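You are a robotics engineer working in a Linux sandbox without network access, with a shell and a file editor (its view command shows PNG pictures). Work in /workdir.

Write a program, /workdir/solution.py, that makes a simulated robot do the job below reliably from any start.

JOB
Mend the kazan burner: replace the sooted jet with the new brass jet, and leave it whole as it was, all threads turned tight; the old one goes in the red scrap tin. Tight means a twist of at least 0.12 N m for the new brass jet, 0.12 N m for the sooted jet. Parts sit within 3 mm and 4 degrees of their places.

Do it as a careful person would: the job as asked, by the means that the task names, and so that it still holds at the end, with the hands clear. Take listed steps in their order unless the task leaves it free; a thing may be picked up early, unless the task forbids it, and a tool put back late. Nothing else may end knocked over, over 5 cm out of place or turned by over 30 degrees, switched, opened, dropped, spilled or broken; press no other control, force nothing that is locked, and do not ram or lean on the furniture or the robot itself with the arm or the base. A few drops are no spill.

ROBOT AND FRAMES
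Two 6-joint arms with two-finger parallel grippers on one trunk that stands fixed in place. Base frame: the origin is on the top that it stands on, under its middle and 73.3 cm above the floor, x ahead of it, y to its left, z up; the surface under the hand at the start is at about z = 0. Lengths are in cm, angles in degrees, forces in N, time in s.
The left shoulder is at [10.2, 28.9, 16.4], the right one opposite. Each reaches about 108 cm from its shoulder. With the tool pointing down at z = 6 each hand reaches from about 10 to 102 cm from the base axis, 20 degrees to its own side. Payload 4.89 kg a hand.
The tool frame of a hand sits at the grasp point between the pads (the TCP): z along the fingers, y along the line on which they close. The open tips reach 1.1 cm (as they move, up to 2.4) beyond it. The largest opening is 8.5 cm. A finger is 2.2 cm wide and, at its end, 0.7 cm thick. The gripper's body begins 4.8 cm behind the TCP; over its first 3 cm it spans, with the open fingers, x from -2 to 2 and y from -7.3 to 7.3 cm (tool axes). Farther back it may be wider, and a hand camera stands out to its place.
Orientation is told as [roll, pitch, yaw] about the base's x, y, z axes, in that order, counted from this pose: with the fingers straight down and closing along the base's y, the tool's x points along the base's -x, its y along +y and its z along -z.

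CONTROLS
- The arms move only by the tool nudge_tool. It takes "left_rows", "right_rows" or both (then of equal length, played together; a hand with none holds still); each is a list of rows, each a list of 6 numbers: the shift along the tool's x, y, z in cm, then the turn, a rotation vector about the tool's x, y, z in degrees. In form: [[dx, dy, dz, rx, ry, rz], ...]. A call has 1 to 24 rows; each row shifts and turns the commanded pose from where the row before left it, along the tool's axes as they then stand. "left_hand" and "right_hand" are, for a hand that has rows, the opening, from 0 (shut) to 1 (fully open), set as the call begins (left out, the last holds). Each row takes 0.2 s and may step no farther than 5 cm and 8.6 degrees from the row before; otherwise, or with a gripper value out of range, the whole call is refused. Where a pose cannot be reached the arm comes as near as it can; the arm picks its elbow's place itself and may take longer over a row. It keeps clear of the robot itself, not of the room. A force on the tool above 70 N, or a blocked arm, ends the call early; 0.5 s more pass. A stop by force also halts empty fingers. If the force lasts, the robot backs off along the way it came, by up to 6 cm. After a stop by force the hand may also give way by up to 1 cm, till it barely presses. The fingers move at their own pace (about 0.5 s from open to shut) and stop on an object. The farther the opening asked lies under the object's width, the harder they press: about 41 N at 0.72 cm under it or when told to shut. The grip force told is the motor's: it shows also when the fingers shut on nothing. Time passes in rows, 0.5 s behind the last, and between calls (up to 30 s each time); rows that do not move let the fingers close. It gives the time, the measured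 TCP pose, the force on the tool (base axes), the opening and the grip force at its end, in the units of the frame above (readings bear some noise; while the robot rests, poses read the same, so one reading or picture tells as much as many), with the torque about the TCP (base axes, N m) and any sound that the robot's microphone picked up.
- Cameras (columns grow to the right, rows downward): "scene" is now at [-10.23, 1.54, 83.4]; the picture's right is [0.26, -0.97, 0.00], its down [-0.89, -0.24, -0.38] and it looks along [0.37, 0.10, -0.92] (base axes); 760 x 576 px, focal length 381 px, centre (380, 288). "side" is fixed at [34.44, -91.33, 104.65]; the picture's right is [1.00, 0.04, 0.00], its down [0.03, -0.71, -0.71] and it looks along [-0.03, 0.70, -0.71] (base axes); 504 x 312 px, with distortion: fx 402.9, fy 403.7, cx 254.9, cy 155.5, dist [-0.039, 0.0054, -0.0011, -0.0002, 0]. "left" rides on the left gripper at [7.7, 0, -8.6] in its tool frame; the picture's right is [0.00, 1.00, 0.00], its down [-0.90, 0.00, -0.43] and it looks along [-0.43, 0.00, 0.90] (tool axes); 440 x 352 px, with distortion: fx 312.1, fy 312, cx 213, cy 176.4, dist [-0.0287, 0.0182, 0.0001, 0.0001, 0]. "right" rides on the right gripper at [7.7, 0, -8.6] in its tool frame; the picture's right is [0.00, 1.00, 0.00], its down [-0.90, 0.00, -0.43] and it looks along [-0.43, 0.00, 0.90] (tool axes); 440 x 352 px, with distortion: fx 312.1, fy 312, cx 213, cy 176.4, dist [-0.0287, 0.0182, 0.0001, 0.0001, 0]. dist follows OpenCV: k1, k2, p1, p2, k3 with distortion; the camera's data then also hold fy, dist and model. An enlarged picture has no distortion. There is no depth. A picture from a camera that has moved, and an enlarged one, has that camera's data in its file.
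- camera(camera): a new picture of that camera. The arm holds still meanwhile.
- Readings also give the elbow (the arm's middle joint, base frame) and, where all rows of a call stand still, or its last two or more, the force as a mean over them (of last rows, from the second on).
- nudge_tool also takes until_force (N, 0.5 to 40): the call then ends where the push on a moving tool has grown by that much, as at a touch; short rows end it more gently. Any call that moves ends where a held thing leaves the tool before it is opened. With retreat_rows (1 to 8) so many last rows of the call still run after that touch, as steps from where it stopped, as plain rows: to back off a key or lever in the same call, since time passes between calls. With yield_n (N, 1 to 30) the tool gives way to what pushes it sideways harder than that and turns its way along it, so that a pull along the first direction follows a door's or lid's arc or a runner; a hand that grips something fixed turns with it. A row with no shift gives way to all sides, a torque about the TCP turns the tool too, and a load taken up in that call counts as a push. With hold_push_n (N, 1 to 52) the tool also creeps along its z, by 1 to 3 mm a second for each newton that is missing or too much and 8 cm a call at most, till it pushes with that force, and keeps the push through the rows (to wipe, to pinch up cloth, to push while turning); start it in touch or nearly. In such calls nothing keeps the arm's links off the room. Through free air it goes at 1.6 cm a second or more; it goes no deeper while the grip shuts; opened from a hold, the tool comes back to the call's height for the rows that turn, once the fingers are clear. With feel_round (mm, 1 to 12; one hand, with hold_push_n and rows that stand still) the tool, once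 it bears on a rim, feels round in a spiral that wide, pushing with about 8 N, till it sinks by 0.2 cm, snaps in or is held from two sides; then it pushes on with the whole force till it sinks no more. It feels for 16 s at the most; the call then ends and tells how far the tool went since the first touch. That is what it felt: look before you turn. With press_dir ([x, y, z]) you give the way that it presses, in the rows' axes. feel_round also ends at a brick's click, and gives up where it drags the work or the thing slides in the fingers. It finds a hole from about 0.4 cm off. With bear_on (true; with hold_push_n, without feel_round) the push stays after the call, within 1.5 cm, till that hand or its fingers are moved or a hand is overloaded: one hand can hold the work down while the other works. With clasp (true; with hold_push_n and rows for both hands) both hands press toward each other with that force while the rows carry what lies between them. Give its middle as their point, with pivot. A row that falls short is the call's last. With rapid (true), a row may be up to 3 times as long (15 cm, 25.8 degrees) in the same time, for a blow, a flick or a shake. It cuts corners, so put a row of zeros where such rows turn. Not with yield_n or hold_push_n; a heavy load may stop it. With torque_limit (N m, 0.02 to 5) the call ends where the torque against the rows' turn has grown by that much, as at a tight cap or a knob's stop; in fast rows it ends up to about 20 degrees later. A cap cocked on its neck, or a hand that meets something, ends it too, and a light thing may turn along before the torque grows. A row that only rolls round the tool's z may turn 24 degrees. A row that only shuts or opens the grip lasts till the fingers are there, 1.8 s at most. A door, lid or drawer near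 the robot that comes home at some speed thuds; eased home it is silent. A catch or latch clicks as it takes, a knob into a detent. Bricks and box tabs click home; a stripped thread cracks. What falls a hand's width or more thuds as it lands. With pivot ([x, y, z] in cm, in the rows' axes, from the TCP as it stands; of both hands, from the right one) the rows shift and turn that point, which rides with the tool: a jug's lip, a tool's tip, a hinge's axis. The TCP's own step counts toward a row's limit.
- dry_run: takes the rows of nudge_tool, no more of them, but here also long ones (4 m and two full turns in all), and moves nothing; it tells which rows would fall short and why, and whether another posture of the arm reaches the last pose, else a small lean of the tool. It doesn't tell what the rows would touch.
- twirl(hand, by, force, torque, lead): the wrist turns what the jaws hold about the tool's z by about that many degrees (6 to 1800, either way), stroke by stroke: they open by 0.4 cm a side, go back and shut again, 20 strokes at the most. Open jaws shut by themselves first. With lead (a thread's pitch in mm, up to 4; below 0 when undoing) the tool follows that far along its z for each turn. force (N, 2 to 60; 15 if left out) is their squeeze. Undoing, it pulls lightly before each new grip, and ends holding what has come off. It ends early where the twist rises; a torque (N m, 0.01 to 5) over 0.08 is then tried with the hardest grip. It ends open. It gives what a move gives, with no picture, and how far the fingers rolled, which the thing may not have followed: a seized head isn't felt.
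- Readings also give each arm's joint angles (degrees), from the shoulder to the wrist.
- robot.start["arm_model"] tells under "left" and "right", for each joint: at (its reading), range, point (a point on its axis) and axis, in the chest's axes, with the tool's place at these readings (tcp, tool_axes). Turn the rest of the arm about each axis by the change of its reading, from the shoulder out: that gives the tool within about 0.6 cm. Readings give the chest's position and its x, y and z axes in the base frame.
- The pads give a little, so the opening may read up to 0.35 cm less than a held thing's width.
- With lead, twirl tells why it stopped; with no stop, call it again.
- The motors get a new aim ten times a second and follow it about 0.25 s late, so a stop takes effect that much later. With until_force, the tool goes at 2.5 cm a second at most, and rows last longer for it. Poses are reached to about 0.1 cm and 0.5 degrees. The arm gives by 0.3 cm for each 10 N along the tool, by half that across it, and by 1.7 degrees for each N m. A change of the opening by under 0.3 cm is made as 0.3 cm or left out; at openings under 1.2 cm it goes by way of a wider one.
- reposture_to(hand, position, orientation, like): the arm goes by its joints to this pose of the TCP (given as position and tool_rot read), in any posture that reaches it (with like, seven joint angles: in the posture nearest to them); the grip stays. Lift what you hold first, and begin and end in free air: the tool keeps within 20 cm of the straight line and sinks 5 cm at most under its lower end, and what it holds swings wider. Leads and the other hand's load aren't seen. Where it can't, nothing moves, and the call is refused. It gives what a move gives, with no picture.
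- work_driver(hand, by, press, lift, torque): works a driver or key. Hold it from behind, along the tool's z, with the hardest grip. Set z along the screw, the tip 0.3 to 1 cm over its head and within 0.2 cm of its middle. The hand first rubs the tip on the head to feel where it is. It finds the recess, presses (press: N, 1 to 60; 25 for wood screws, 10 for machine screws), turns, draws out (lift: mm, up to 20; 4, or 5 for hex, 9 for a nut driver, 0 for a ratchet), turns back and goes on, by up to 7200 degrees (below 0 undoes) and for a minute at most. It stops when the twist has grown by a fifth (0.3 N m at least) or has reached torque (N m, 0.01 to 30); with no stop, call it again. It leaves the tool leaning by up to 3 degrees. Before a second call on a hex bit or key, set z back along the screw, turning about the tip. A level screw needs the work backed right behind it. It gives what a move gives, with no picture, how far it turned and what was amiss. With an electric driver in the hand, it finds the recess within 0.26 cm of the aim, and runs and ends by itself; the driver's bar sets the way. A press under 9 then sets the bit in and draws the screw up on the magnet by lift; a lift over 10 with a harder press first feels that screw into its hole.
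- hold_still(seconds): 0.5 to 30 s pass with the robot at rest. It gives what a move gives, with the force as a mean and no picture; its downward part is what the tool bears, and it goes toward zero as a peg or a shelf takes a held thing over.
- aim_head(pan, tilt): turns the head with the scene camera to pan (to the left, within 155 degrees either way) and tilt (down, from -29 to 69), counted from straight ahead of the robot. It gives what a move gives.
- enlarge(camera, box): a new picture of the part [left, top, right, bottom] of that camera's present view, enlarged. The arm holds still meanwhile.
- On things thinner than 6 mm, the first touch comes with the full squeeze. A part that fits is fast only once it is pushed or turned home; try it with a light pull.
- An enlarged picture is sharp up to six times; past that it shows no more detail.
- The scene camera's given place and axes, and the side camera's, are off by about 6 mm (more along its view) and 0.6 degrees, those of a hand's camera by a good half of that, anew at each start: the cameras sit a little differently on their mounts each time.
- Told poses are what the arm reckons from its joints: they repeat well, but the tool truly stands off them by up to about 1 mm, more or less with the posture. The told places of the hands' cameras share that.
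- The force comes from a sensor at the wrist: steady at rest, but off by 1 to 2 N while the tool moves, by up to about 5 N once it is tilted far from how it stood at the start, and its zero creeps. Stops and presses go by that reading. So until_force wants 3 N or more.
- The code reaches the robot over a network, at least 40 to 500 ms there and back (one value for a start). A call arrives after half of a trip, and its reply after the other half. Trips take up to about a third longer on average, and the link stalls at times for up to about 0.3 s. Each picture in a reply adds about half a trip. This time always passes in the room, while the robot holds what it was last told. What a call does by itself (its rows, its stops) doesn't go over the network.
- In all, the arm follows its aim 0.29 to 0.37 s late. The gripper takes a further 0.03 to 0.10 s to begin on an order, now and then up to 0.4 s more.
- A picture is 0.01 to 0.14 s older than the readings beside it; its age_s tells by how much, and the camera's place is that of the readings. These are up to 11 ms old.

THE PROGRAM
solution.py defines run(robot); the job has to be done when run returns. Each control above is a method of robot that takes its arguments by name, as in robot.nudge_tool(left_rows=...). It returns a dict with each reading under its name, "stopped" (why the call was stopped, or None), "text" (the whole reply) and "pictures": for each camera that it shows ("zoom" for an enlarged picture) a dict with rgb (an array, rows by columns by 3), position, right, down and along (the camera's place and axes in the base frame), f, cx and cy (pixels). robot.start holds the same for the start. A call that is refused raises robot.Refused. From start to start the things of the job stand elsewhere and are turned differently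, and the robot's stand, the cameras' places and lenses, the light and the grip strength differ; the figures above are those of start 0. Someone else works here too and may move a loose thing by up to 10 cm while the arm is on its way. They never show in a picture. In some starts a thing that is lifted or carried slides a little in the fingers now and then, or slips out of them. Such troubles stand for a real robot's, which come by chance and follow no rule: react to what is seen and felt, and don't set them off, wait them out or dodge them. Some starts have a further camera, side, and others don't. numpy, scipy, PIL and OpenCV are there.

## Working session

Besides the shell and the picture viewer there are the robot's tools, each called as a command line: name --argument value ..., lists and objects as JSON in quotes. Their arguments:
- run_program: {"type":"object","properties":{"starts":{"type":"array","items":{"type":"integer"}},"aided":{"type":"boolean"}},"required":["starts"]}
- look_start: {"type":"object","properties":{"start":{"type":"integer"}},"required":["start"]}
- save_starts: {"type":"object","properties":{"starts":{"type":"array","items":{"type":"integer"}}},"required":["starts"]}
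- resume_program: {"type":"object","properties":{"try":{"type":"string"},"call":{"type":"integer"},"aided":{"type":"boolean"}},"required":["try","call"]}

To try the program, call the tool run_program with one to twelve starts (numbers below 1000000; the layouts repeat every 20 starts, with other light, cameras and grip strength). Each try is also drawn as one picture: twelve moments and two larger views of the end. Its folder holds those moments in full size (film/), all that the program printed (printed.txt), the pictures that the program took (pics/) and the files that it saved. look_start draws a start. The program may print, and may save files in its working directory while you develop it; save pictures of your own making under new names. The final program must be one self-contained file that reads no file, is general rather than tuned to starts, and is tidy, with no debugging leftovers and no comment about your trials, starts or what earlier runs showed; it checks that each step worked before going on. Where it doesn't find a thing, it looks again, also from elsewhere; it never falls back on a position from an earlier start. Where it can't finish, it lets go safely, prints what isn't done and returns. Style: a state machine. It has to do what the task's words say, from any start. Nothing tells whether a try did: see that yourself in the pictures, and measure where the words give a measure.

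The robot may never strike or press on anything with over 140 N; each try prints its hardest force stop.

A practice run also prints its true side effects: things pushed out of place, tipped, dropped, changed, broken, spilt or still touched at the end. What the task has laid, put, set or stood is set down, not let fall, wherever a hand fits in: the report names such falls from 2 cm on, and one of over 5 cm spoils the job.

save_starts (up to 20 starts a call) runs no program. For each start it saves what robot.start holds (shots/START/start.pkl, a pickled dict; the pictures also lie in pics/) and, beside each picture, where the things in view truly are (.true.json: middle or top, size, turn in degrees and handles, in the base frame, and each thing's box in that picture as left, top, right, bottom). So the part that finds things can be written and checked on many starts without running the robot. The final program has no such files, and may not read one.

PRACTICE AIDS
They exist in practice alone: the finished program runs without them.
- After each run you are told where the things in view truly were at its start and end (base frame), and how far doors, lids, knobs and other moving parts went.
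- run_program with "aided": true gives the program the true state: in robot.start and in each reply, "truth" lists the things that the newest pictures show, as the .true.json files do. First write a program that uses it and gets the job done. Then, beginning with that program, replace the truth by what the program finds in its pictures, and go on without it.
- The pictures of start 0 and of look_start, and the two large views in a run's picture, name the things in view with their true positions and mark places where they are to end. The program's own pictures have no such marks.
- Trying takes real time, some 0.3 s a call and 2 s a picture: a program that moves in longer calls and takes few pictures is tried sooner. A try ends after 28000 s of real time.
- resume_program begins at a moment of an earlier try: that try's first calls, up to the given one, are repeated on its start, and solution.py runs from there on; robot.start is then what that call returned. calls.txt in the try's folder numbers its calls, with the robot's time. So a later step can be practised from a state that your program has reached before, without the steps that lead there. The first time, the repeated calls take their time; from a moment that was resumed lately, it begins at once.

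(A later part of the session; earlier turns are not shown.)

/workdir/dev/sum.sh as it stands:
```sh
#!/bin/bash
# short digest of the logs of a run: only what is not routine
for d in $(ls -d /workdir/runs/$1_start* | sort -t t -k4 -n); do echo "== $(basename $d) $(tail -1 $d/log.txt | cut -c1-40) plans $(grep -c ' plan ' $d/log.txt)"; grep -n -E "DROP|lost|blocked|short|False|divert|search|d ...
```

```bash
cd /workdir; dev/sum.sh 037
```

```text
== 037_start10   950 finish      sooted jet     its sea plans 12
1: stop blocked (60.61 -19.73 44.22) l22.8 s0 w 8.51 F [-0.7 -1.5 0.2] Tz -0.09 stopped in row 7 (right hand): the force on the to
2: stop blocked (60.56 -19.65 44.44) l22.8 s0 w 8.51 F [ 0.1 -1.2 0.4] Tz -0.08 stopped in row 2 (right hand): the arm was blocked
3: stop blocked (60.27 -19.66 44.67) l23.6 s0 w 8.51 F [ 0.4 -1.2 -0.1] Tz -0.11 stopped in row 3 (right hand): the arm was blocke
4: short (60.21 -19.67 48.66) l23.5 s0 want (60.27 -19.66 50.67) l23.6 s0 [ 7.8 43.6 0. 1.5 21.8 86.9 6.9]
113: stop blocked (34.09 53.55 2.98) l0.7 s-0 w 5.35 F [-0.8 0.1 2.5] Tz -0.02 stopped in row 1 (left hand): the force on the tool
== 037_start11  1078 locate      sooted jet     the tin plans 27
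1: stop blocked (59.28 -19.20 44.26) l23.0 s0 w 8.52 F [ 0.9 0.4 -0.9] Tz 0.02 stopped in row 7 (right hand): the arm was blocked;
2: short (59.30 -19.30 49.58) l23.0 s0 want (61.16 -20.02 43.98) l25.5 s-0 [ 8.3 42.7 0. 1.5 21.5 86.8 7.6]
3: short (59.17 -19.31 49.74) l22.8 s0 want (59.30 -19.30 51.58) l23.0 s0 [ 8.3 42.7 0. 1.2 21.2 86.8 7.6]
13: seen v13-14 new brass jet False None err true t90 
17: 164 search new brass jet the table cpu4.8 
27: stop lost (47.43 38.66 4.31) l41.6 s113 w 0.0 F [-1.6 -1.8 -1.2] Tz 0.23 
32: 255 search new brass jet the table cpu4.3 
== 037_start12   990 finish      sooted jet     its sea plans 11
1: stop blocked (60.43 -19.84 44.39) l23.2 s0 w 8.53 F [ 0.4 -0.2 -0.3] Tz -0.01 stopped in row 7 (right hand): the arm was blocke
2: short (60.38 -19.81 48.62) l23.2 s0 want (60.43 -19.84 50.39) l23.2 s0 [ 7.7 42.7 0. 3.6 23.2 87. 6.9]
3: short (60.36 -19.87 48.60) l23.3 s0 want (61.29 -20.04 43.94) l25.5 s-0 [ 7.7 42.7 0. 3.6 23.2 87. 6.8]
4: short (60.28 -19.94 48.69) l23.3 s0 want (60.36 -19.87 50.60) l23.3 s0 [ 7.6 42.5 0. 3.7 23.1 87. 6.8]
== 037_start13   894 finish      sooted jet     its sea plans 13
== 037_start14  plans 3
1: stop blocked (60.59 -19.35 44.31) l22.8 s0 w 8.52 F [ 0. -0.6 -0.1] Tz -0.02 stopped in row 7 (right hand): the force on the to
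2: stop blocked (59.25 -19.32 44.62) l23.2 s0 w 8.52 F [ 0.4 -0.9 0.6] Tz -0.04 stopped in row 2 (right hand): the arm was blocked
3: stop blocked (59.84 -19.57 44.85) l24.5 s0 w 8.52 F [ 0.1 -0.7 0.4] Tz -0.03 stopped in row 4 (right hand): the arm was blocked
4: short (59.72 -19.60 48.72) l24.4 s0 want (59.84 -19.57 50.85) l24.5 s0 [ 7.9 43.8 0. 1.1 20.7 86.7 7.1]
31: short (31.98 -19.39 12.80) l44.6 s-120 want (25.32 15.69 35.79) l21.0 s-104 [ 67.1 46.3 0. 59.4 74.7 123.9 -43.2]
32: short (31.98 -19.40 12.78) l44.7 s-120 want (31.98 -19.39 14.80) l44.6 s-120 [ 67.2 46.3 0. 59.3 74.6 123.9 -43.1]
33: short (31.99 -19.41 12.90) l44.7 s-120 want (25.32 15.69 35.79) l21.0 s-104 [ 67.2 46.3 0. 59.3 74.5 123.9 -43.1]
34: short (32.00 -19.41 12.89) l44.7 s-120 want (31.99 -19.41 14.90) l44.7 s-120 [ 67.2 46.3 0. 59.3 74.5 123.9 -43.1]
35: short (32.00 -19.41 12.89) l44.7 s-120 want (40.46 9.90 35.84) l20.9 s-118 [ 67.2 46.3 0. 59.3 74.5 123.9 -43.1]
36: short (32.00 -19.41 12.89) l44.7 s-120 want (32.00 -19.41 14.89) l44.7 s-120 [ 67.1 46.3 0. 59.3 74.5 123.9 -43.1]
37: short (32.00 -19.41 12.89) l44.7 s-120 want (40.46 9.90 35.84) l20.9 s-118 [ 67.2 46.3 0. 59.3 74.5 123.9 -43.1]
38: short (32.00 -19.41 12.90) l44.7 s-120 want (32.00 -19.41 14.89) l44.7 s-120 [ 67.2 46.3 0. 59.3 74.5 123.9 -43.1]
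39: short (32.00 -19.41 12.89) l44.7 s-120 want (30.64 6.95 42.18) l25.5 s-111 [ 67.2 46.3 0. 59.3 74.5 123.9 -43.1]
40: short (32.00 -19.41 12.89) l44.7 s-120 want (32.00 -19.41 14.89) l44.7 s-120 [ 67.2 46.3 0. 59.3 74.5 123.9 -43.1]
41: short (32.00 -19.41 12.89) l44.7 s-120 want (30.64 6.95 42.18) l25.5 s-111 [ 67.2 46.3 0. 59.3 74.5 123.9 -43.1]
42: short (32.00 -19.41 12.89) l44.7 s-120 want (32.00 -19.41 14.89) l44.7 s-120 [ 67.2 46.3 0. 59.3 74.5 123.9 -43.1]
43: short (32.00 -19.41 12.89) l44.7 s-120 want (35.94 20.76 40.01) l4.5 s-111 [ 67.2 46.3 0. 59.3 74.5 123.9 -43.1]
44: short (32.00 -19.41 12.89) l44.7 s-120 want (32.00 -19.41 14.89) l44.7 s-120 [ 67.2 46.3 0. 59.3 74.5 123.9 -43.1]
45: short (32.00 -19.41 12.89) l44.7 s-120 want (35.94 20.76 40.01) l4.5 s-111 [ 67.2 46.3 0. 59.3 74.5 123.9 -43.1]
46: short (32.00 -19.41 12.89) l44.7 s-120 want (32.00 -19.41 14.89) l44.7 s-120 [ 67.2 46.3 0. 59.3 74.5 123.9 -43.1]
47: seen v17-16 support ring False None err true t0 
49: short (32.00 -19.41 12.89) l44.7 s-120 want (30.64 6.95 40.96) l25.5 s-111 [ 67.2 46.3 0. 59.3 74.5 123.9 -43.1]
50: short (32.00 -19.41 12.89) l44.7 s-120 want (32.00 -19.41 14.89) l44.7 s-120 [ 67.2 46.3 0. 59.3 74.5 123.9 -43.1]
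51: short (32.00 -19.41 12.89) l44.7 s-120 want (30.64 6.95 40.96) l25.5 s-111 [ 67.2 46.3 0. 59.3 74.5 123.9 -43.1]
52: short (32.00 -19.41 12.89) l44.7 s-120 want (32.00 -19.41 14.89) l44.7 s-120 [ 67.2 46.3 0. 59.3 74.5 123.9 -43.1]
53: short (32.00 -19.41 12.89) l44.7 s-120 want (14.74 19.86 36.03) l20.1 s-72 [ 67.2 46.3 0. 59.3 74.5 123.9 -43.1]
54: short (32.00 -19.41 12.89) l44.7 s-120 want (32.00 -19.41 14.89) l44.7 s-120 [ 67.2 46.3 0. 59.3 74.5 123.9 -43.1]
55: short (32.00 -19.41 12.89) l44.7 s-120 want (14.74 19.86 36.03) l20.1 s-72 [ 67.2 46.3 0. 59.3 74.5 123.9 -43.1]
56: short (32.00 -19.41 12.89) l44.7 s-120 want (32.00 -19.41 14.89) l44.7 s-120 [ 67.2 46.3 0. 59.3 74.5 123.9 -43.1]
57: short (32.00 -19.41 12.90) l44.7 s-120 want (50.61 16.16 36.08) l20.0 s-120 [ 67.2 46.3 0. 59.3 74.5 123.9 -43.1]
58: short (32.00 -19.41 12.90) l44.7 s-120 want (32.00 -19.41 14.90) l44.7 s-120 [ 67.2 46.3 0. 59.3 74.5 123.9 -43.1]
59: short (32.00 -19.41 12.90) l44.7 s-120 want (50.61 16.16 36.08) l20.0 s-120 [ 67.1 46.3 0. 59.3 74.5 123.9 -43.1]
60: short (32.00 -19.41 12.89) l44.7 s-120 want (32.00 -19.41 14.90) l44.7 s-120 [ 67.2 46.3 0. 59.3 74.5 123.9 -43.1]
61: 210 search support ring the table cpu0.4 
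62: short (32.00 -19.41 12.89) l44.7 s-120 want (45.34 43.93 48.96) l25.5 s0 [ 67.2 46.3 0. 59.3 74.5 123.9 -43.1]
63: short (32.00 -19.41 12.89) l44.7 s-120 want (32.00 -19.41 14.89) l44.7 s-120 [ 67.2 46.3 0. 59.3 74.5 123.9 -43.1]
64: short (32.00 -19.41 12.89) l44.7 s-120 want (45.34 43.93 48.96) l25.5 s0 [ 67.2 46.3 0. 59.3 74.5 123.9 -43.1]
65: short (32.00 -19.41 12.89) l44.7 s-120 want (32.00 -19.41 14.89) l44.7 s-120 [ 67.2 46.3 0. 59.3 74.5 123.9 -43.1]
66: short (32.00 -19.41 12.90) l44.7 s-120 want (53.34 13.93 48.96) l25.5 s0 [ 67.2 46.3 0. 59.3 74.5 123.9 -43.1]
67: short (32.00 -19.41 12.90) l44.7 s-120 want (32.00 -19.41 14.90) l44.7 s-120 [ 67.2 46.3 0. 59.3 74.5 123.9 -43.1]
68: short (32.00 -19.41 12.89) l44.7 s-120 want (53.34 13.93 48.96) l25.5 s0 [ 67.2 46.3 0. 59.3 74.5 123.9 -43.1]
69: short (32.00 -19.41 12.89) l44.7 s-120 want (32.00 -19.41 14.89) l44.7 s-120 [ 67.2 46.3 0. 59.3 74.5 123.9 -43.1]
70: short (32.00 -19.41 12.89) l44.7 s-120 want (25.34 3.93 48.96) l25.5 s0 [ 67.2 46.3 0. 59.3 74.5 123.9 -43.1]
71: short (32.00 -19.41 12.89) l44.7 s-120 want (32.00 -19.41 14.89) l44.7 s-120 [ 67.2 46.3 0. 59.3 74.5 123.9 -43.1]
72: short (32.00 -19.41 12.89) l44.7 s-120 want (25.34 3.93 48.96) l25.5 s0 [ 67.2 46.3 0. 59.3 74.5 123.9 -43.1]
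73: short (32.00 -19.41 12.89) l44.7 s-120 want (32.00 -19.41 14.89) l44.7 s-120 [ 67.1 46.3 0. 59.3 74.5 123.9 -43.1]
74: short (32.00 -19.41 12.89) l44.7 s-120 want (33.34 -14.07 43.96) l25.5 s0 [ 67.2 46.3 0. 59.3 74.5 123.9 -43.1]
75: short (32.00 -19.41 12.89) l44.7 s-120 want (32.00 -19.41 14.89) l44.7 s-120 [ 67.2 46.3 0. 59.3 74.5 123.9 -43.1]
76: short (32.00 -19.41 12.89) l44.7 s-120 want (33.34 -14.07 43.96) l25.5 s0 [ 67.2 46.3 0. 59.3 74.5 123.9 -43.1]
77: short (32.00 -19.41 12.89) l44.7 s-120 want (32.00 -19.41 14.89) l44.7 s-120 [ 67.1 46.3 0. 59.3 74.5 123.9 -43.1]
78: short (32.00 -19.41 12.89) l44.7 s-120 want (41.34 19.93 48.96) l25.5 s0 [ 67.2 46.3 0. 59.3 74.5 123.9 -43.1]
79: short (32.00 -19.41 12.89) l44.7 s-120 want (32.00 -19.41 14.89) l44.7 s-120 [ 67.2 46.3 0. 59.3 74.5 123.9 -43.1]
80: short (32.00 -19.41 12.90) l44.7 s-120 want (41.34 19.93 48.96) l25.5 s0 [ 67.2 46.3 0. 59.3 74.5 123.9 -43.1]
81: short (32.00 -19.41 12.90) l44.7 s-120 want (32.00 -19.41 14.90) l44.7 s-120 [ 67.1 46.3 0. 59.3 74.5 123.9 -43.1]
82: short (32.00 -19.41 12.90) l44.7 s-120 want (57.34 55.93 48.96) l25.5 s0 [ 67.1 46.3 0. 59.3 74.5 123.9 -43.1]
83: short (32.00 -19.41 12.90) l44.7 s-120 want (32.00 -19.41 14.90) l44.7 s-120 [ 67.1 46.3 0. 59.3 74.5 123.9 -43.1]
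84: short (32.00 -19.41 12.90) l44.7 s-120 want (57.34 55.93 48.96) l25.5 s0 [ 67.2 46.3 0. 59.3 74.5 123.9 -43.1]
85: short (32.00 -19.41 12.90) l44.7 s-120 want (32.00 -19.41 14.90) l44.7 s-120 [ 67.2 46.3 0. 59.3 74.5 123.9 -43.1]
86:Traceback (most recent call last):
98: File "solution.py", line 1388, in search
99: return self.found if self.scout.seek(self.thing, self.last_seen[self.thing] if nearby else None) else self.search
113:ValueError: operands could not be broadcast together with shapes (0,) (0,156,248,40) (0,) 
== 037_start15  1022 locate      sooted jet     the tin plans 24
1: stop blocked (60.44 -19.16 44.39) l23.3 s0 w 8.51 F [-1.8 -0.1 0. ] Tz -0.01 stopped in row 7 (right hand): the arm was blocked
2: stop blocked (60.46 -19.13 44.44) l23.2 s0 w 8.51 F [-0.2 0.5 0.1] Tz 0.02 stopped in row 2 (right hand): the arm was blocked; 
3: stop blocked (60.07 -19.21 44.70) l24.1 s0 w 8.51 F [-0.2 0.4 0. ] Tz 0.02 stopped in row 3 (right hand): the arm was blocked (
4: stop blocked (59.97 -19.18 44.83) l24.1 s0 w 8.51 F [-0.1 0.2 0.1] Tz 0.01 stopped in row 2 (right hand): the arm was blocked (
42: stop lost (28.62 1.80 17.71) l0.2 s-75 w 0.0 F [ 0.5 0.1 -0.1] Tz 0.01 
47: 348 search flame ring the table cpu4.1 
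== 037_start16  plans 11
1: stop blocked (60.65 -19.37 44.33) l22.7 s-0 w 8.52 F [ 0.3 0.5 -0.9] Tz 0.01 stopped in row 7 (right hand): the force on the to
2: short (60.61 -19.27 48.49) l22.6 s-0 want (60.65 -19.37 50.33) l22.7 s-0 [ 8.3 43.8 0. 1.5 22.9 87.1 7.7]
3: short (60.51 -19.35 48.47) l23.0 s0 want (61.19 -20.00 43.98) l25.5 s-0 [ 8.1 44. 0. 1.3 22.4 86.8 7.2]
4: short (60.49 -19.45 48.49) l23.1 s0 want (60.51 -19.35 50.47) l23.0 s0 [ 8. 43.9 0. 1.3 22.3 86.9 7.1]
14: stop lost (48.35 37.41 3.90) l0.4 s30 w 0.0 F [ 0.4 0. -0.1] Tz -0.01 
19: 165 search new brass jet the table cpu4.6 
36: stop lost (26.21 3.49 17.32) l0.2 s-90 w 0.0 F [0. 0.4 0.2] Tz 0.0 
41: 285 search support ring the table cpu3.6 
81: stop lost (29.60 1.39 14.24) l0.3 s89 w 0.0 F [0.4 0. 0.1] Tz 0.01 
86: 631 search sooted jet the tin cpu3.9 
91: 643 drag sooted jet the table cpu0.2 
92: seen v47-47 sooted jet False (57.50 6.40 2.13) t91.8 y-93 ag 0.43 su 0.28 err true t90 
94: seen v51-51 sooted jet False None err true t90 
95: seen v52-52 sooted jet False None err true t90 
96: seen v53-54 sooted jet False None err true t90 
97: 697 search sooted jet the table cpu7.1 
101: seen v61-64 sooted jet False (3.67 -35.74 2.82) t157.0 y104 ag 0.33 su 0.22 err true t90 rival t145 su 0.20
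102: 768 search sooted jet the table cpu8.2 
108: short (9.50 -26.69 24.89) l6.2 s-75 want (53.92 6.89 41.00) l25.6 s112 [ 75.5 22.7 0. 78.6 107.4 89. 0.4]
109: short (9.50 -26.69 24.89) l6.2 s-75 want (9.50 -26.69 26.89) l6.2 s-75 [ 75.5 22.7 0. 78.6 107.4 89. 0.4]
110: short (9.51 -26.69 24.89) l6.2 s-75 want (53.92 6.89 41.00) l25.6 s112 [ 75.5 22.7 0. 78.6 107.4 89. 0.4]
111: short (9.51 -26.69 24.89) l6.2 s-75 want (9.51 -26.69 26.89) l6.2 s-75 [ 75.5 22.7 0. 78.6 107.4 89. 0.4]
120: short (9.50 -26.69 24.89) l6.2 s-75 want (39.53 21.43 41.99) l20.1 s-88 [ 75.5 22.7 0. 78.6 107.4 89. 0.4]
121: short (9.50 -26.69 24.89) l6.2 s-75 want (9.50 -26.69 26.89) l6.2 s-75 [ 75.5 22.7 0. 78.6 107.4 89. 0.4]
122: short (9.50 -26.69 24.89) l6.2 s-75 want (39.53 21.43 41.99) l20.1 s-88 [ 75.5 22.7 0. 78.6 107.4 89. 0.4]
123: short (9.50 -26.69 24.89) l6.2 s-75 want (9.50 -26.69 26.89) l6.2 s-75 [ 75.5 22.7 0. 78.6 107.4 89. 0.4]
126: short (9.50 -26.69 24.89) l6.2 s-75 want (37.77 13.51 36.00) l20.0 s13 [ 75.5 22.7 0. 78.6 107.4 89. 0.4]
127: short (9.50 -26.69 24.89) l6.2 s-75 want (9.50 -26.69 26.89) l6.2 s-75 [ 75.5 22.7 0. 78.6 107.4 89. 0.4]
128: short (9.50 -26.69 24.89) l6.2 s-75 want (37.77 13.51 36.00) l20.0 s13 [ 75.5 22.7 0. 78.6 107.4 89. 0.4]
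129: short (9.50 -26.69 24.89) l6.2 s-75 want (9.50 -26.69 26.89) l6.2 s-75 [ 75.5 22.7 0. 78.6 107.4 89. 0.4]
130: 795 search sooted jet the table cpu0.4 
131: short (9.51 -26.69 24.89) l6.2 s-75 want (45.20 44.10 49.00) l25.6 s-0 [ 75.5 22.7 0. 78.6 107.4 89. 0.4]
132: short (9.51 -26.69 24.89) l6.2 s-75 want (9.51 -26.69 26.89) l6.2 s-75 [ 75.5 22.7 0. 78.6 107.4 89. 0.4]
133: short (9.50 -26.69 24.89) l6.2 s-75 want (45.20 44.10 49.00) l25.6 s-0 [ 75.5 22.7 0. 78.6 107.4 89. 0.4]
134: short (9.50 -26.69 24.89) l6.2 s-75 want (9.50 -26.69 26.89) l6.2 s-75 [ 75.5 22.7 0. 78.6 107.4 89. 0.4]
135: short (9.51 -26.69 24.89) l6.2 s-75 want (53.20 14.10 49.00) l25.6 s-0 [ 75.5 22.7 0. 78.6 107.4 89. 0.4]
136: short (9.51 -26.69 24.89) l6.2 s-75 want (9.51 -26.69 26.89) l6.2 s-75 [ 75.5 22.7 0. 78.6 107.4 89. 0.4]
137: short (9.51 -26.69 24.89) l6.2 s-75 want (53.20 14.10 49.00) l25.6 s-0 [ 75.5 22.7 0. 78.6 107.4 89. 0.4]
138: short (9.50 -26.69 24.89) l6.2 s-75 want (9.51 -26.69 26.89) l6.2 s-75 [ 75.5 22.7 0. 78.6 107.4 89. 0.4]
139: short (9.50 -26.69 24.89) l6.2 s-75 want (25.20 4.10 49.00) l25.6 s-0 [ 75.5 22.7 0. 78.6 107.4 89. 0.4]
140: short (9.50 -26.69 24.89) l6.2 s-75 want (9.50 -26.69 26.89) l6.2 s-75 [ 75.5 22.7 0. 78.6 107.4 89. 0.4]
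141: short (9.50 -26.69 24.89) l6.2 s-75 want (25.20 4.10 49.00) l25.6 s-0 [ 75.5 22.7 0. 78.6 107.4 89. 0.4]
142: short (9.50 -26.69 24.89) l6.2 s-75 want (9.50 -26.69 26.89) l6.2 s-75 [ 75.5 22.7 0. 78.6 107.4 89. 0.4]
143: short (9.51 -26.69 24.89) l6.2 s-75 want (33.20 -13.90 44.00) l25.6 s-0 [ 75.5 22.7 0. 78.6 107.4 89. 0.4]
144: short (9.51 -26.69 24.89) l6.2 s-75 want (9.51 -26.69 26.89) l6.2 s-75 [ 75.5 22.7 0. 78.6 107.4 89. 0.4]
145: short (9.51 -26.69 24.89) l6.2 s-75 want (33.20 -13.90 44.00) l25.6 s-0 [ 75.5 22.7 0. 78.6 107.4 89. 0.4]
146: short (9.51 -26.69 24.89) l6.2 s-75 want (9.51 -26.69 26.89) l6.2 s-75 [ 75.5 22.7 0. 78.6 107.4 89. 0.4]
147: short (9.51 -26.69 24.89) l6.2 s-75 want (41.20 20.10 49.00) l25.6 s-0 [ 75.5 22.7 0. 78.6 107.4 89. 0.4]
148: short (9.51 -26.69 24.89) l6.2 s-75 want (9.51 -26.69 26.89) l6.2 s-75 [ 75.5 22.7 0. 78.6 107.4 89. 0.4]
149: short (9.51 -26.69 24.89) l6.2 s-75 want (41.20 20.10 49.00) l25.6 s-0 [ 75.5 22.7 0. 78.6 107.4 89. 0.4]
150: short (9.50 -26.69 24.89) l6.2 s-75 want (9.51 -26.69 26.89) l6.2 s-75 [ 75.5 22.7 0. 78.6 107.4 89. 0.4]
151: short (9.50 -26.69 24.89) l6.2 s-75 want (57.20 56.10 49.00) l25.6 s-0 [ 75.5 22.7 0. 78.6 107.4 89. 0.4]
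152: short (9.50 -26.69 24.89) l6.2 s-75 want (9.50 -26.69 26.89) l6.2 s-75 [ 75.5 22.7 0. 78.6 107.4 89. 0.4]
153: short (9.51 -26.69 24.89) l6.2 s-75 want (57.20 56.10 49.00) l25.6 s-0 [ 75.5 22.7 0. 78.6 107.4 89. 0.4]
154: short (9.51 -26.69 24.89) l6.2 s-75 want (9.51 -26.69 26.89) l6.2 s-75 [ 75.5 22.7 0. 78.6 107.4 89. 0.4]
155:Traceback (most recent call last):
167: File "solution.py", line 1388, in search
168: return self.found if self.scout.seek(self.thing, self.last_seen[self.thing] if nearby else None) else self.search
182:ValueError: operands could not be broadcast together with shapes (0,) (0,156,248,40) (0,) 
== 037_start17  1614 search      burner head    the tab plans 16
10: seen v14-15 new brass jet False None err true t90 
13: 160 search new brass jet the table cpu4.7 
23: stop lost (51.67 42.80 4.71) l34.1 s-33 w 0.0 F [1.8 2. 0. ] Tz 0.14 
28: 258 search new brass jet the table cpu4.6 
61: stop lost (37.36 18.53 16.25) l0.1 s-0 w 0.0 F [-0.5 0.5 -0.5] Tz 0.0 
65: seen v41-44 burner head False (40.39 17.75 8.55) t59.2 y66 ag 0.34 su 0.30 err true t0 rival t105 su 0.23
66: seen v45-46 burner head False (33.56 17.79 8.83) t71.9 y93 ag 0.32 su 0.30 err true t0 rival t146 su 0.35
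68: 536 search burner head the table cpu17.2 
71: seen v53-58 sooted jet False (43.28 8.59 3.37) t13.5 y169 ag 0.34 su 0.16 err true t0 
73: seen v62-61 sooted jet False None err true t0 
74: seen v62-65 sooted jet False None err true t0 
75: 628 search sooted jet the table cpu5.3 
77: short (16.47 -22.09 29.76) l4.6 s-82 want (6.54 -23.90 27.41) l4.6 s-90 [ 67.5 17.7 0. 77.4 98. 86.4 -14.4]
78: short (16.47 -22.06 30.19) l4.6 s-82 want (16.47 -22.09 31.76) l4.6 s-82 [ 67.4 17.7 0. 76.9 97.4 86.4 -14.4]
79: short (16.48 -22.07 30.18) l4.6 s-82 want (6.54 -23.90 27.41) l4.6 s-90 [ 67.4 17.7 0. 76.9 97.4 86.4 -14.4]
80: short (16.48 -22.07 30.18) l4.6 s-82 want (16.48 -22.07 32.18) l4.6 s-82 [ 67.4 17.7 0. 76.9 97.4 86.4 -14.4]
81: seen v72-71 sooted jet False None err true t0 
82: 679 search sooted jet the table cpu4.0 
83: short (16.48 -22.07 30.18) l4.6 s-82 want (38.19 11.93 41.01) l25.4 s-71 [ 67.4 17.7 0. 76.9 97.4 86.4 -14.4]
84: short (16.48 -22.07 30.18) l4.6 s-82 want (16.48 -22.07 32.18) l4.6 s-82 [ 67.4 17.7 0. 76.9 97.4 86.4 -14.4]
85: short (16.48 -22.07 30.18) l4.6 s-82 want (38.19 11.93 41.01) l25.4 s-71 [ 67.4 17.7 0. 76.9 97.4 86.4 -14.4]
86: short (16.48 -22.07 30.18) l4.6 s-82 want (16.48 -22.07 32.18) l4.6 s-82 [ 67.4 17.7 0. 76.9 97.4 86.4 -14.4]
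87: short (16.48 -22.07 30.18) l4.6 s-82 want (18.54 21.86 36.07) l20.0 s-62 [ 67.4 17.7 0. 76.9 97.4 86.4 -14.4]
88: short (16.48 -22.07 30.18) l4.6 s-82 want (16.48 -22.07 32.18) l4.6 s-82 [ 67.4 17.7 0. 76.9 97.4 86.4 -14.4]
89: short (16.48 -22.07 30.18) l4.6 s-82 want (18.54 21.86 36.07) l20.0 s-62 [ 67.4 17.7 0. 76.9 97.4 86.4 -14.4]
90: short (16.48 -22.07 30.18) l4.6 s-82 want (16.48 -22.07 32.18) l4.6 s-82 [ 67.4 17.7 0. 76.9 97.4 86.4 -14.4]
91: seen v73-76 sooted jet False (33.43 15.50 7.52) t34.5 y109 ag 0.32 su 0.33 err true t0 rival t63 su 0.37
93: 744 search sooted jet the table cpu8.2 
95: 759 drag burner head the table cpu1.1 
96: seen v81-82 burner head False (41.09 11.29 4.06) t45.4 y58 ag 0.44 su 0.38 err true t0 rival t20 su 0.28
98: seen v86-87 burner head False (32.68 15.14 13.57) t111.8 y-70 ag 0.29 su 0.27 err true t0 rival t114 su 0.25
99: 800 search burner head the table cpu6.3 
101: 853 search burner head the table cpu8.9 
103: 870 drag burner head the table cpu1.0 
104: seen v96-99 burner head False (32.63 16.45 8.01) t85.3 y-35 ag 0.37 su 0.36 err true t0 rival t54 su 0.35
106: seen v103-104 burner head False (34.45 14.66 12.02) t124.2 y-99 ag 0.26 su 0.26 err true t0 
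107: seen v105-106 burner head False (40.92 11.38 5.42) t53.2 y-113 ag 0.44 su 0.33 err true t0 rival t110 su 0.22
108: 936 search burner head the table cpu9.4 
109: seen v113-114 burner head False (40.49 12.59 10.68) t77.0 y152 ag 0.31 su 0.25 err true t0 
110: seen v115-116 burner head False (38.95 16.60 15.49) t123.7 y22 ag 0.26 su 0.25 err true t0 
111: 1002 search burner head the table cpu12.1 
113: 1047 search burner head the table cpu9.5 
117: seen v124-127 burner head False (33.00 13.23 13.01) t115.3 y-11 ag 0.31 su 0.31 err true t0 
120: 1147 search burner head the table cpu12.9 
122: 1164 drag burner head the table cpu1.1 
126: 1216 drag burner head the table cpu1.2 
127: seen v143-148 burner head False (32.35 16.88 9.88) t90.3 y96 ag 0.35 su 0.34 err true t0 rival t17 su 0.26
130: 1308 search burner head the table cpu13.2 
132: 1325 drag burner head the table cpu1.2 
136: 1377 drag burner head the table cpu1.1 
137: seen v164-169 burner head False (32.23 15.78 9.18) t86.2 y142 ag 0.32 su 0.30 err true t0 
140: 1456 search burner head the table cpu10.1 
142: 1473 drag burner head the table cpu1.1 
143: seen v177-180 burner head False (33.39 13.78 13.05) t116.6 y-92 ag 0.31 su 0.26 err true t0 rival t178 su 0.30
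145: seen v184-185 burner head False (39.44 17.20 13.49) t116.5 y-123 ag 0.28 su 0.30 err true t0 rival t91 su 0.30
146: 1527 search burner head the table cpu6.9 
147: seen v192-193 burner head False None err true t0 
148: 1582 search burner head the table cpu10.0 
150: 1614 search burner head the table cpu6.7 
== 037_start3   926 finish      sooted jet     its sea plans 13
27: stop lost (58.77 25.24 5.09) l0.7 s-0 w 2.91 F [ 0.2 -4.7 5.7] Tz 0.04 
32: 204 search support ring the table cpu4.0 
72: stop lost (22.75 -18.00 6.93) l0.2 s-75 w 0.0 F [-0.3 0.4 -0.3] Tz 0.01 
79: 543 search new brass jet its seat cpu4.5 
== 037_start5   926 finish      sooted jet     its sea plans 12
109: stop blocked (16.34 -20.11 3.00) l0.5 s-89 w 5.4 F [-0.7 -0.4 1.7] Tz 0.02 stopped in row 1 (left hand): the force on the too
== 037_start6   954 finish      sooted jet     its sea plans 14
1: stop blocked (59.00 -19.40 44.41) l23.8 s0 w 8.52 F [ 1.1 1.4 -0.7] Tz 0.06 stopped in row 7 (right hand): the arm was blocked 
2: short (59.00 -19.50 49.67) l23.7 s0 want (61.23 -20.04 43.96) l25.5 s0 [ 8.1 42.8 0. 1.2 20.5 86.7 7.3]
3: short (58.92 -19.50 49.81) l23.5 s0 want (59.00 -19.50 51.67) l23.7 s0 [ 8.1 42.6 0. 1.2 20.5 86.7 7.2]
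27: stop lost (42.08 24.03 12.76) l0.4 s-0 w 0.0 F [0.2 0.3 0.2] Tz 0.01 
32: 215 search support ring the table cpu4.1 
== 037_start7   974 finish      sooted jet     its sea plans 13
1: stop blocked (60.30 -19.43 44.21) l23.5 s0 w 8.53 F [-1.5 -0.8 -0.3] Tz -0.06 stopped in row 9 (right hand): the force on the t
2: stop blocked (60.36 -19.40 44.29) l23.3 s0 w 8.53 F [-0.1 -0.9 -0.2] Tz -0.07 stopped in row 2 (right hand): the arm was blocke
3: stop blocked (60.02 -19.43 44.52) l24.1 s0 w 8.53 F [-0.3 0. -0.3] Tz -0.02 stopped in row 3 (right hand): the arm was blocked 
4: stop blocked (60.01 -19.40 44.62) l24.1 s0 w 8.53 F [-1. -1.1 -0.1] Tz -0.08 stopped in row 2 (right hand): the arm was blocked
14: stop blocked (53.87 -0.18 2.90) l15.8 s-73 w 3.04 F [-1. -0.8 2.8] Tz 0.01 stopped in row 9 (left hand): the force on the tool
16: 126 divert new brass jet the table cpu0.0 
117: stop blocked (16.38 -20.17 3.05) l0.7 s-90 w 5.37 F [2. 0.4 1.4] Tz -0.07 stopped in row 2 (left hand): the force on the tool
```

```bash
cd /workdir && ls && ls runs | tail -30 && wc -l src/* dev/* && cat build.sh
```

```text
__pycache__
build.sh
dev
mk.sh
pics
runs
shots
solution.py
src
start0
tmp
025_start2
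025_start3
025_start4
025_start5
025_start6
025_start7
025_start9
026_start6
027_start2
028_start2
029_start2
030_start4
031_start4
032_start4
033_start4
034_start4
035_start9
036_start2
037_start10
037_start11
037_start12
037_start13
037_start14
037_start15
037_start16
037_start17
037_start3
037_start5
037_start6
037_start7
   256 src/s1_geom.py
   121 src/s2_models.py
   283 src/s3_vision.py
   162 src/s4_arm.py
   284 src/s5_plan.py
   140 src/s6_eyes.py
   325 src/s7_job.py
    17 dev/e1.py
    22 dev/e10.py
    23 dev/e11.py
     9 dev/e12.py
    46 dev/e13.py
    57 dev/e14.py
    30 dev/e15.py
    24 dev/e2.py
    39 dev/e3.py
    14 dev/e4.py
    13 dev/e5.py
    25 dev/e6.py
    17 dev/e7.py
    26 dev/e8.py
    22 dev/e9.py
    81 dev/hook.py
    69 dev/lib0.py
    25 dev/mkresume.py
    18 dev/mont.py
    35 dev/off.py
     4 dev/pr.sh
    26 dev/prof.py
     4 dev/reach.py
    20 dev/rect.py
     6 dev/sub.py
     3 dev/sum.sh
     9 dev/t1.py
     5 dev/t2.py
    13 dev/t3.py
    13 dev/t4.py
    16 dev/x_feel.py
  2302 total
#!/bin/bash
# build.sh [dev files...]: the program, with development files appended if any are named
cd /workdir; cat src/s*.py > solution.py; for f in "$@"; do cat dev/$f.py >> solution.py; done; python3 -m py_compile solution.py
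```

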